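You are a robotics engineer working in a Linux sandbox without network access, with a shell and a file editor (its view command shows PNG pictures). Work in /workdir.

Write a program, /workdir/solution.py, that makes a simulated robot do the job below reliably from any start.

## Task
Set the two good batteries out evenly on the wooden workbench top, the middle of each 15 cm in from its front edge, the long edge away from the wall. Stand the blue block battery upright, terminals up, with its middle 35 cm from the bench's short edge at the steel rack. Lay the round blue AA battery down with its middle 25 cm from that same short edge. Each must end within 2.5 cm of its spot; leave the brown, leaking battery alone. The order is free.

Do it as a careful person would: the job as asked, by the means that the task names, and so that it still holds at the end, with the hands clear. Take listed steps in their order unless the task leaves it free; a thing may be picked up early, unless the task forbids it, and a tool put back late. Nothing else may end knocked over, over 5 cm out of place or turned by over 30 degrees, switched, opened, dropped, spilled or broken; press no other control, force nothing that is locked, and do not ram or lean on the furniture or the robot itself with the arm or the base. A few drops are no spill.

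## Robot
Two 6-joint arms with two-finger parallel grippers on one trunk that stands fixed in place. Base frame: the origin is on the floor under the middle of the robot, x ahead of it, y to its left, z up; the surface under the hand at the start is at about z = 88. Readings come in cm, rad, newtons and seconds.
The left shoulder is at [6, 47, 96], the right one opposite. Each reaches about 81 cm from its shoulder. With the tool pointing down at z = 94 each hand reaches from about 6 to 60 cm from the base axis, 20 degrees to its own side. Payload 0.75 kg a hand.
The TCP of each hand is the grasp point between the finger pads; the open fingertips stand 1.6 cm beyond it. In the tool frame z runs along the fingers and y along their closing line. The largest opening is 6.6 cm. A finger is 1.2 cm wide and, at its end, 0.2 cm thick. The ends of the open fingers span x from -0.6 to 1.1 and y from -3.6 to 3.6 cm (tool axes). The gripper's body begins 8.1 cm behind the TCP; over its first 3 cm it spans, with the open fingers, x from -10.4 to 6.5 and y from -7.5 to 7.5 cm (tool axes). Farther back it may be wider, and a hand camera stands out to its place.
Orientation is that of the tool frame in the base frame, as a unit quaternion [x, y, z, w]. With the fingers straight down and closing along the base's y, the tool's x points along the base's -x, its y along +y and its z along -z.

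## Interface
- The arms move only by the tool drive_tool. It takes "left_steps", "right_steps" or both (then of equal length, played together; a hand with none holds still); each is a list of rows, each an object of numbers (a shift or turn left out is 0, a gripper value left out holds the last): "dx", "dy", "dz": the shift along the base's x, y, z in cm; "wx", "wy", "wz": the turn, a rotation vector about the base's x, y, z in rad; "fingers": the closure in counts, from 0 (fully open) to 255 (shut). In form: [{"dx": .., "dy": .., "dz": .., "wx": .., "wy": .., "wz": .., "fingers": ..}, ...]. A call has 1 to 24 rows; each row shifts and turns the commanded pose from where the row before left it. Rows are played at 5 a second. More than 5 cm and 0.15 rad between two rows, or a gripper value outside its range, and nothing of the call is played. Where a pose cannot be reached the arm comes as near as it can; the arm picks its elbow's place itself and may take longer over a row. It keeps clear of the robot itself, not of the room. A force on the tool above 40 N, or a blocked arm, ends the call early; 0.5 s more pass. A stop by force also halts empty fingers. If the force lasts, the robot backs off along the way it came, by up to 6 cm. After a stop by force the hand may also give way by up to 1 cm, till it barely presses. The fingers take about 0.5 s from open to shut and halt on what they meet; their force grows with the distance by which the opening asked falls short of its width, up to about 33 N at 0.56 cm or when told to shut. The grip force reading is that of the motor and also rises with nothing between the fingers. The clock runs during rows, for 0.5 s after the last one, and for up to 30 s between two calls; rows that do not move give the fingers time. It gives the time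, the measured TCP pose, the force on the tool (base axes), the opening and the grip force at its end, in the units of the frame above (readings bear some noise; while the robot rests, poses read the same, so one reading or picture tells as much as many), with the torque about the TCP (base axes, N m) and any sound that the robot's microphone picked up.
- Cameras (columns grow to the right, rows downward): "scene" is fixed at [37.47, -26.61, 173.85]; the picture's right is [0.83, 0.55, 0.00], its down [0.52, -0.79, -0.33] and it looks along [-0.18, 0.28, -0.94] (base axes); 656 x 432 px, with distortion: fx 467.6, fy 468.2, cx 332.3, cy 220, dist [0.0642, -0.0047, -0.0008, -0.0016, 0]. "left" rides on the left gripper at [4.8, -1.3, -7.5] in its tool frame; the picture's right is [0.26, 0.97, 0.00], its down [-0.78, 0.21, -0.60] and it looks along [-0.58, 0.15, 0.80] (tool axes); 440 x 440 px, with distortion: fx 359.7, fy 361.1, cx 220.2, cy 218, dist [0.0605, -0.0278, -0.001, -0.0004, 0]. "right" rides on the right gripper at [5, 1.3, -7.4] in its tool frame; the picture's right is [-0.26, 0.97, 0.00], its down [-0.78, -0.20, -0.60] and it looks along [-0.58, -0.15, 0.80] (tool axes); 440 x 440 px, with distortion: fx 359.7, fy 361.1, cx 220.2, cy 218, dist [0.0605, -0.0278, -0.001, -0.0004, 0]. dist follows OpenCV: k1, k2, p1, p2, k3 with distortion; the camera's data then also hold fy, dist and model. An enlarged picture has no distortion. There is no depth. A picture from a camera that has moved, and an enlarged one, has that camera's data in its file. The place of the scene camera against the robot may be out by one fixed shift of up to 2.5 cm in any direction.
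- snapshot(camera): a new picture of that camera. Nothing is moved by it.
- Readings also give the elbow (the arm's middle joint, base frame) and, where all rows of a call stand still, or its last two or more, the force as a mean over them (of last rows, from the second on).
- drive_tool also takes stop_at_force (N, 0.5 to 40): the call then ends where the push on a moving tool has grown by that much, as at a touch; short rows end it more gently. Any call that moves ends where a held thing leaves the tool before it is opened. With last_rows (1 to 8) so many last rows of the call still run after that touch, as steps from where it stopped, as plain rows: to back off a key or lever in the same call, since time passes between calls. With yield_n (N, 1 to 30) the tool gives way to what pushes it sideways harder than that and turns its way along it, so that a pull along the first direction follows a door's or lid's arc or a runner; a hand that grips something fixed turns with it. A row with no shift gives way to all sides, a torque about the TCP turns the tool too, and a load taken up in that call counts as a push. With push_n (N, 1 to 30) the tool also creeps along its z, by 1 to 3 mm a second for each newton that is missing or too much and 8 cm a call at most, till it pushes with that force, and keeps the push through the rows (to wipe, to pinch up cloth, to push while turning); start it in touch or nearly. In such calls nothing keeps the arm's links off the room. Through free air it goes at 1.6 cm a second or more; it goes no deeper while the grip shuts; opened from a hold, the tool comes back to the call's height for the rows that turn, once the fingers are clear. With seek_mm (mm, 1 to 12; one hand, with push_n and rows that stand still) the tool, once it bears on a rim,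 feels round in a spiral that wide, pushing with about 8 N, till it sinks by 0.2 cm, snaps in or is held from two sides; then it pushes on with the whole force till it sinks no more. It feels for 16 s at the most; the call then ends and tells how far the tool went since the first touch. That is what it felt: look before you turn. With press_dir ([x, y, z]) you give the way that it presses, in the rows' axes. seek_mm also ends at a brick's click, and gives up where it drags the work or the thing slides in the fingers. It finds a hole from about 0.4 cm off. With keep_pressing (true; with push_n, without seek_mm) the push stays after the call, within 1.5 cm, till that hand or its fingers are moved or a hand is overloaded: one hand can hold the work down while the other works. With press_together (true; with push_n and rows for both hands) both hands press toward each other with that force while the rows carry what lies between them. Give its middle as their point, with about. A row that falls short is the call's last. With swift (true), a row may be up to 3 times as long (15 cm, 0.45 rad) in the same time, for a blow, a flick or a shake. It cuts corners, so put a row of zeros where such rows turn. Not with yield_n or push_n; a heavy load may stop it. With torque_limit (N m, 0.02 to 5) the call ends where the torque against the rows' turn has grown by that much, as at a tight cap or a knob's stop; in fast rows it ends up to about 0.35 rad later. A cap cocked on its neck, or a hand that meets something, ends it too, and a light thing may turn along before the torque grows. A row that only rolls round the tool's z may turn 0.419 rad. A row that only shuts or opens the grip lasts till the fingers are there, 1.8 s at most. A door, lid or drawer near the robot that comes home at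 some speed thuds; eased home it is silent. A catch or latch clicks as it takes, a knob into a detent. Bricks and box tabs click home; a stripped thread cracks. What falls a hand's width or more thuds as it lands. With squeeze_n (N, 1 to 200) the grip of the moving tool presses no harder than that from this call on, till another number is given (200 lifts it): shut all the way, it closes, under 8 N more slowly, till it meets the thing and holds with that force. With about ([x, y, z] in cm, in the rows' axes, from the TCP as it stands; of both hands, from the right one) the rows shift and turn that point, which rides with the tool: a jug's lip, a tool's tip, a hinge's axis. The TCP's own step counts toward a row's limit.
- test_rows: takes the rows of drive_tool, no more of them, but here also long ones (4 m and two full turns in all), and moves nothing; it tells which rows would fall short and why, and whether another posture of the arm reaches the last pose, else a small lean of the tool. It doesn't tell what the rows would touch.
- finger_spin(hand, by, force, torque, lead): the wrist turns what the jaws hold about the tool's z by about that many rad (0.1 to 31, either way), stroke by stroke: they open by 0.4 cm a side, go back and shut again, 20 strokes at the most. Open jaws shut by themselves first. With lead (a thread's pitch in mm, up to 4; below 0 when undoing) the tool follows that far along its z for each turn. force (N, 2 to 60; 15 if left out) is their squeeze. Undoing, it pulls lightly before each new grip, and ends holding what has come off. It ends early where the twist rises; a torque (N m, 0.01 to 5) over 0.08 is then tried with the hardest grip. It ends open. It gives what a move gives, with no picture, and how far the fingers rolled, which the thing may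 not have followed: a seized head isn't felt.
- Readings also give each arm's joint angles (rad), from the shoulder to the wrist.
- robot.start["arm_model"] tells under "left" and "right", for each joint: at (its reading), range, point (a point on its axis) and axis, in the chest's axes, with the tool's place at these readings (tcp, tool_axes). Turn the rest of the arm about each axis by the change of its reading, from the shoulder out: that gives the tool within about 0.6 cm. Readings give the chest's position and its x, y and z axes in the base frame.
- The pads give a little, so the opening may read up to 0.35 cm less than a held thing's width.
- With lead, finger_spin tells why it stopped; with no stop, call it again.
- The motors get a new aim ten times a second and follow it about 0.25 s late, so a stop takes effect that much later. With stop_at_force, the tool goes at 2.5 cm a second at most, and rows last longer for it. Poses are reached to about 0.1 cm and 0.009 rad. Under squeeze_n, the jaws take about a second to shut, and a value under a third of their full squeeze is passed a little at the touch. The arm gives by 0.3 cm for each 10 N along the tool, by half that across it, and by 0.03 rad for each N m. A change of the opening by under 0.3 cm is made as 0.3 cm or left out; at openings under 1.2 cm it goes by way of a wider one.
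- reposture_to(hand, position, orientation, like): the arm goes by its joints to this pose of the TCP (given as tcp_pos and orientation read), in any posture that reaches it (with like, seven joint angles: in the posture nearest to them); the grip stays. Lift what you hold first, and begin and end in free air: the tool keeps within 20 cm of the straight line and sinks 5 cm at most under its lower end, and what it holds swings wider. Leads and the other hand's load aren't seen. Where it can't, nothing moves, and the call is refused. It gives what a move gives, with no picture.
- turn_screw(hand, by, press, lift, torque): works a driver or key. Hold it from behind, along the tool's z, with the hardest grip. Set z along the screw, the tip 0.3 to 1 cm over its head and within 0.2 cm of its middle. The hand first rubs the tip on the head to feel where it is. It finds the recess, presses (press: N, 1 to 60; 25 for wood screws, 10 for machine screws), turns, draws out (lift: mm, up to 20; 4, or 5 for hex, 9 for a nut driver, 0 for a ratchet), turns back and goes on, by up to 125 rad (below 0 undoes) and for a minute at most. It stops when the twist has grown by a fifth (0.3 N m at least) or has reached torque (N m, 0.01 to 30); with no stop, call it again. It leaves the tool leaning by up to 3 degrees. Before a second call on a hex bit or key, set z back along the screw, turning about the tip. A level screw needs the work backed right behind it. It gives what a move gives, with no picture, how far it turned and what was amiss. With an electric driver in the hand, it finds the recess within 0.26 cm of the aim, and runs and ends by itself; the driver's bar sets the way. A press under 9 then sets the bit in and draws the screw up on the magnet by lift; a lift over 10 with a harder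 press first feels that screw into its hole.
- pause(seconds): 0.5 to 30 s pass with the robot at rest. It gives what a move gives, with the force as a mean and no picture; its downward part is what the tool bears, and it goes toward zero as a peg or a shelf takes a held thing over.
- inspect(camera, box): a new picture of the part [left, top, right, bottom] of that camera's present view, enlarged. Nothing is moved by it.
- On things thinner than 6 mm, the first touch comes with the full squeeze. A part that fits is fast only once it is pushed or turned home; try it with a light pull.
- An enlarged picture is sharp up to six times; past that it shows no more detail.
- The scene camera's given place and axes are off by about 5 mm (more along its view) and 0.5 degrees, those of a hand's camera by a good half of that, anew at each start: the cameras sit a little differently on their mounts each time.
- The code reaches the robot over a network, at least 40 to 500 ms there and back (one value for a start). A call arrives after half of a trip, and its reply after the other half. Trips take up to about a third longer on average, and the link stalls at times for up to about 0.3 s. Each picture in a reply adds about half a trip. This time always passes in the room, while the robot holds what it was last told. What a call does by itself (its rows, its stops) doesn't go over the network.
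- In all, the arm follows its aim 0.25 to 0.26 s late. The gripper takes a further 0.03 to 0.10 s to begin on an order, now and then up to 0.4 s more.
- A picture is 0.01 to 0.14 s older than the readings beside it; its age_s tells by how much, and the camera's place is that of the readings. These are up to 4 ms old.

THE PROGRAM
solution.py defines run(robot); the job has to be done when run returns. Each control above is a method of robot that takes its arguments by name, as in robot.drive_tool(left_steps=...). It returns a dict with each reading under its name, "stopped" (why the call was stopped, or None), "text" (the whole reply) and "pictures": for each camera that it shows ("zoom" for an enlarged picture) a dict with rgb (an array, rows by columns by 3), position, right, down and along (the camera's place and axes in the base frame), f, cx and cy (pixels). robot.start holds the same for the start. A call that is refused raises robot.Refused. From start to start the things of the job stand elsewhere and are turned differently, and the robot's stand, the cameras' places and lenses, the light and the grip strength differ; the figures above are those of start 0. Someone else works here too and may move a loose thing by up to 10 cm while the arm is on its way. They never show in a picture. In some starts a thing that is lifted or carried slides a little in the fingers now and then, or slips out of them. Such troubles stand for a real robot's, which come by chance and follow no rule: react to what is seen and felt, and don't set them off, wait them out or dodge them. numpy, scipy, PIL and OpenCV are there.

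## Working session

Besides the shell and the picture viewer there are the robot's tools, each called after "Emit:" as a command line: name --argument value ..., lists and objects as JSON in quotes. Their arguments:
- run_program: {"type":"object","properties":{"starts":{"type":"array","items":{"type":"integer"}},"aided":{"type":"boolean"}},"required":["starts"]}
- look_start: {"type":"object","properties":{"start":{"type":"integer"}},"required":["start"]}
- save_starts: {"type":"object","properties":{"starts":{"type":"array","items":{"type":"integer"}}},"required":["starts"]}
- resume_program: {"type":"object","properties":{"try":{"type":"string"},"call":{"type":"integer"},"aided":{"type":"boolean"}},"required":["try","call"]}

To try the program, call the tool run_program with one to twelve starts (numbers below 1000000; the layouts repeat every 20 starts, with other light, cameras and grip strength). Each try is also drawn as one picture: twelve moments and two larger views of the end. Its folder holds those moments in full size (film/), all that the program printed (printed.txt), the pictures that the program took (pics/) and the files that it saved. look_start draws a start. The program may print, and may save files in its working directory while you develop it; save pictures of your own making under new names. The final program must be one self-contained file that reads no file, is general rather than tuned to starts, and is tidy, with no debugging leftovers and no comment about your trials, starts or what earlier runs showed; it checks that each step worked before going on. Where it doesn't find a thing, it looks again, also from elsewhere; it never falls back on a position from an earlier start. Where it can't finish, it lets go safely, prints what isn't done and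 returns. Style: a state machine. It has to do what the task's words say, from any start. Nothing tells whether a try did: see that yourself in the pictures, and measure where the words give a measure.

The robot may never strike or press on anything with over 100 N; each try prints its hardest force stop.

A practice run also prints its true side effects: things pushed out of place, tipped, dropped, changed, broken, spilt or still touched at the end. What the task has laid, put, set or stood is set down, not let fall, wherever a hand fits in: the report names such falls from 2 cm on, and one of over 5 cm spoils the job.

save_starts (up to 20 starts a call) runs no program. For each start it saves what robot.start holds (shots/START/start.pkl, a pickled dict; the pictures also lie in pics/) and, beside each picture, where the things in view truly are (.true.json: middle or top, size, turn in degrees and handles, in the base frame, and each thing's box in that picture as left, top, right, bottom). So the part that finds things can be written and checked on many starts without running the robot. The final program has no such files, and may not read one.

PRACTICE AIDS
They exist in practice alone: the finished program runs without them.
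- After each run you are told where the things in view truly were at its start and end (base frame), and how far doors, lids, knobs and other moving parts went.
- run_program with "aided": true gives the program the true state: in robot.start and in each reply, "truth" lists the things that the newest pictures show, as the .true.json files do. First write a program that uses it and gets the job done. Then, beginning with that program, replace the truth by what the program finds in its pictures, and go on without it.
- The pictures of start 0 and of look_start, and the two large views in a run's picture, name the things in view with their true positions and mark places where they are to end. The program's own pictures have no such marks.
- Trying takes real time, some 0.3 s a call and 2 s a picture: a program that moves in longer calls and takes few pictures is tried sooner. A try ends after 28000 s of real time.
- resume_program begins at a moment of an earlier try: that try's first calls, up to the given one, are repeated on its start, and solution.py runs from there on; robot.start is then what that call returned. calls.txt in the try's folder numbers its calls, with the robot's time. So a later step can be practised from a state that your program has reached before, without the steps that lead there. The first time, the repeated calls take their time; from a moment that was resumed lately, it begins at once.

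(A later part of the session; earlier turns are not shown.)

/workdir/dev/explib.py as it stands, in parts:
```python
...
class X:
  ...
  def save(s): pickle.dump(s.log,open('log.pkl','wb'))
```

View /workdir/runs/022_start31418/film.png

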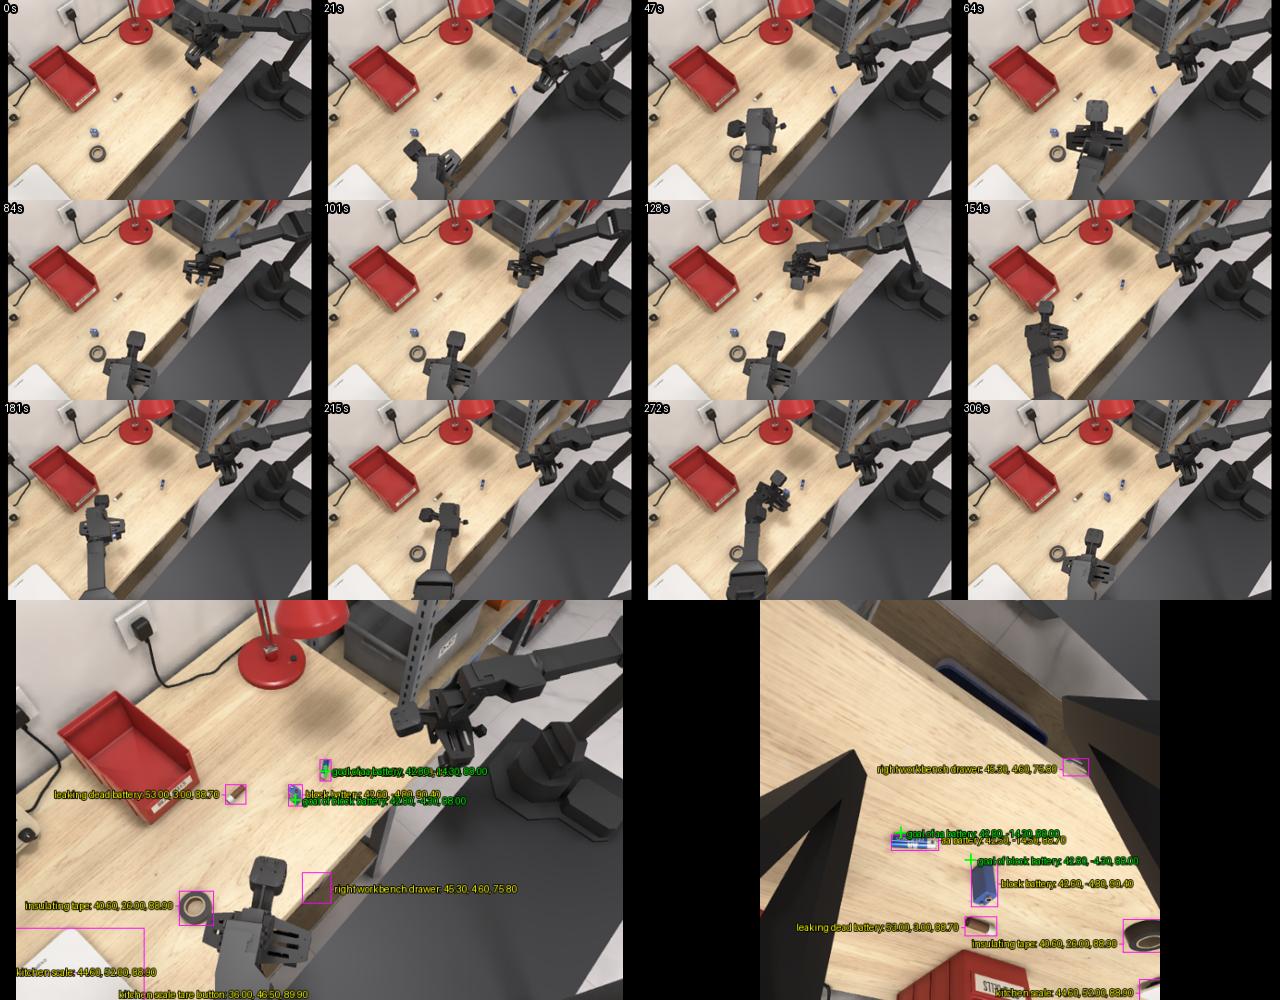

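```bash
cd /workdir && python -c "
from PIL import Image, ImageDraw
import glob,os
rows=[]
for r in ('31407','31412','31418'):
    n=[f for f in sorted(glob.glob(f'runs/022_start{r}/pics/*.png')) if '/000_' not in f][19:25]
    rows.append(n)
n=[f for f in sorted(glob.glob('runs/022_start31418/pics/*.png'))][-18:]
rows+= [n[:6],n[6:12],n[12:]]
W=Image.new('RGB',(220*6,220*6))
for j,n in enumerate(rows):
  for i,k in enumerate(n):
    im=Image.open(k).convert('RGB').resize((220,220)); ImageDraw.Draw(im).text((5,5),k[14:19]+' '+os.path.basename(k),fill=(255,0,0)); W.paste(im,(220*i,220*j))
W.save('/tmp/m.png')"; md5sum solution.py dev/final_v3.py runs/021_start7003/solution.py runs/022_start31418/solution.py; grep -n -i -E "debug|open\(|pickle|truth|start[0-9 ]|trial" solution.py | head -20
```

```text
a97f7aa917454251f99b8d32633fd3b4  solution.py
a97f7aa917454251f99b8d32633fd3b4  dev/final_v3.py
a97f7aa917454251f99b8d32633fd3b4  runs/021_start7003/solution.py
a97f7aa917454251f99b8d32633fd3b4  runs/022_start31418/solution.py
526:    """The bench top. Its axes start at the front corner by the rack."""
```

View /tmp/m.png

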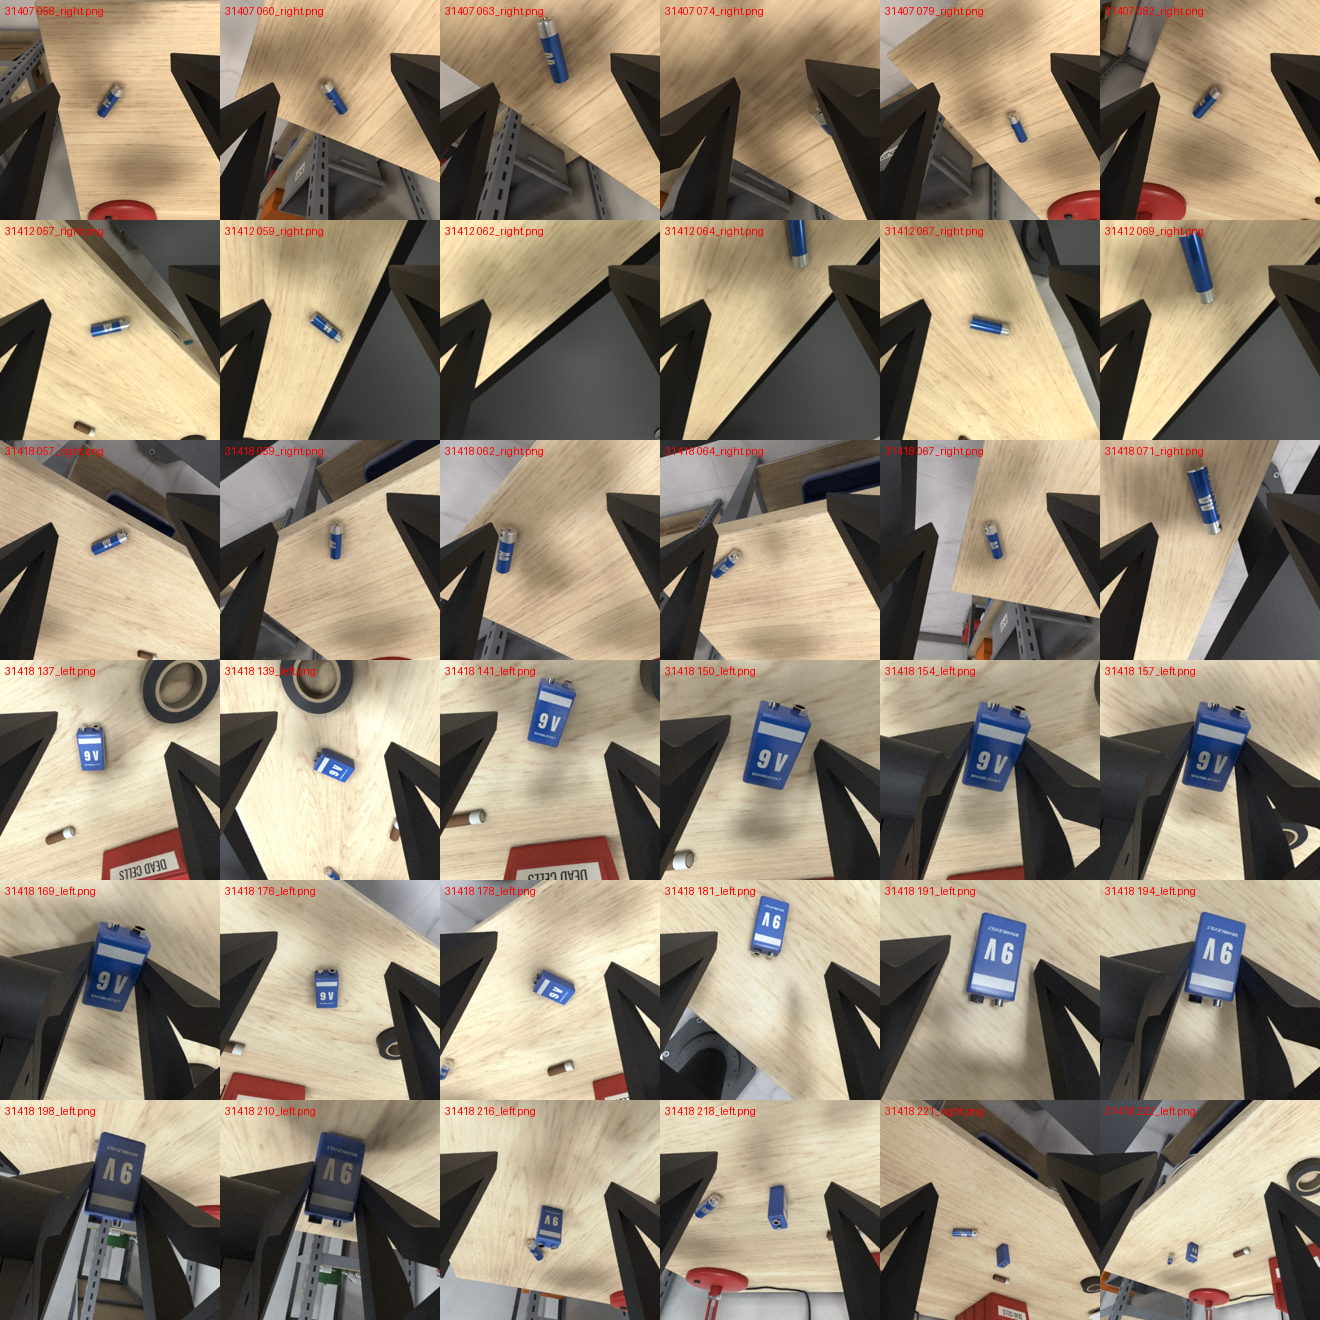

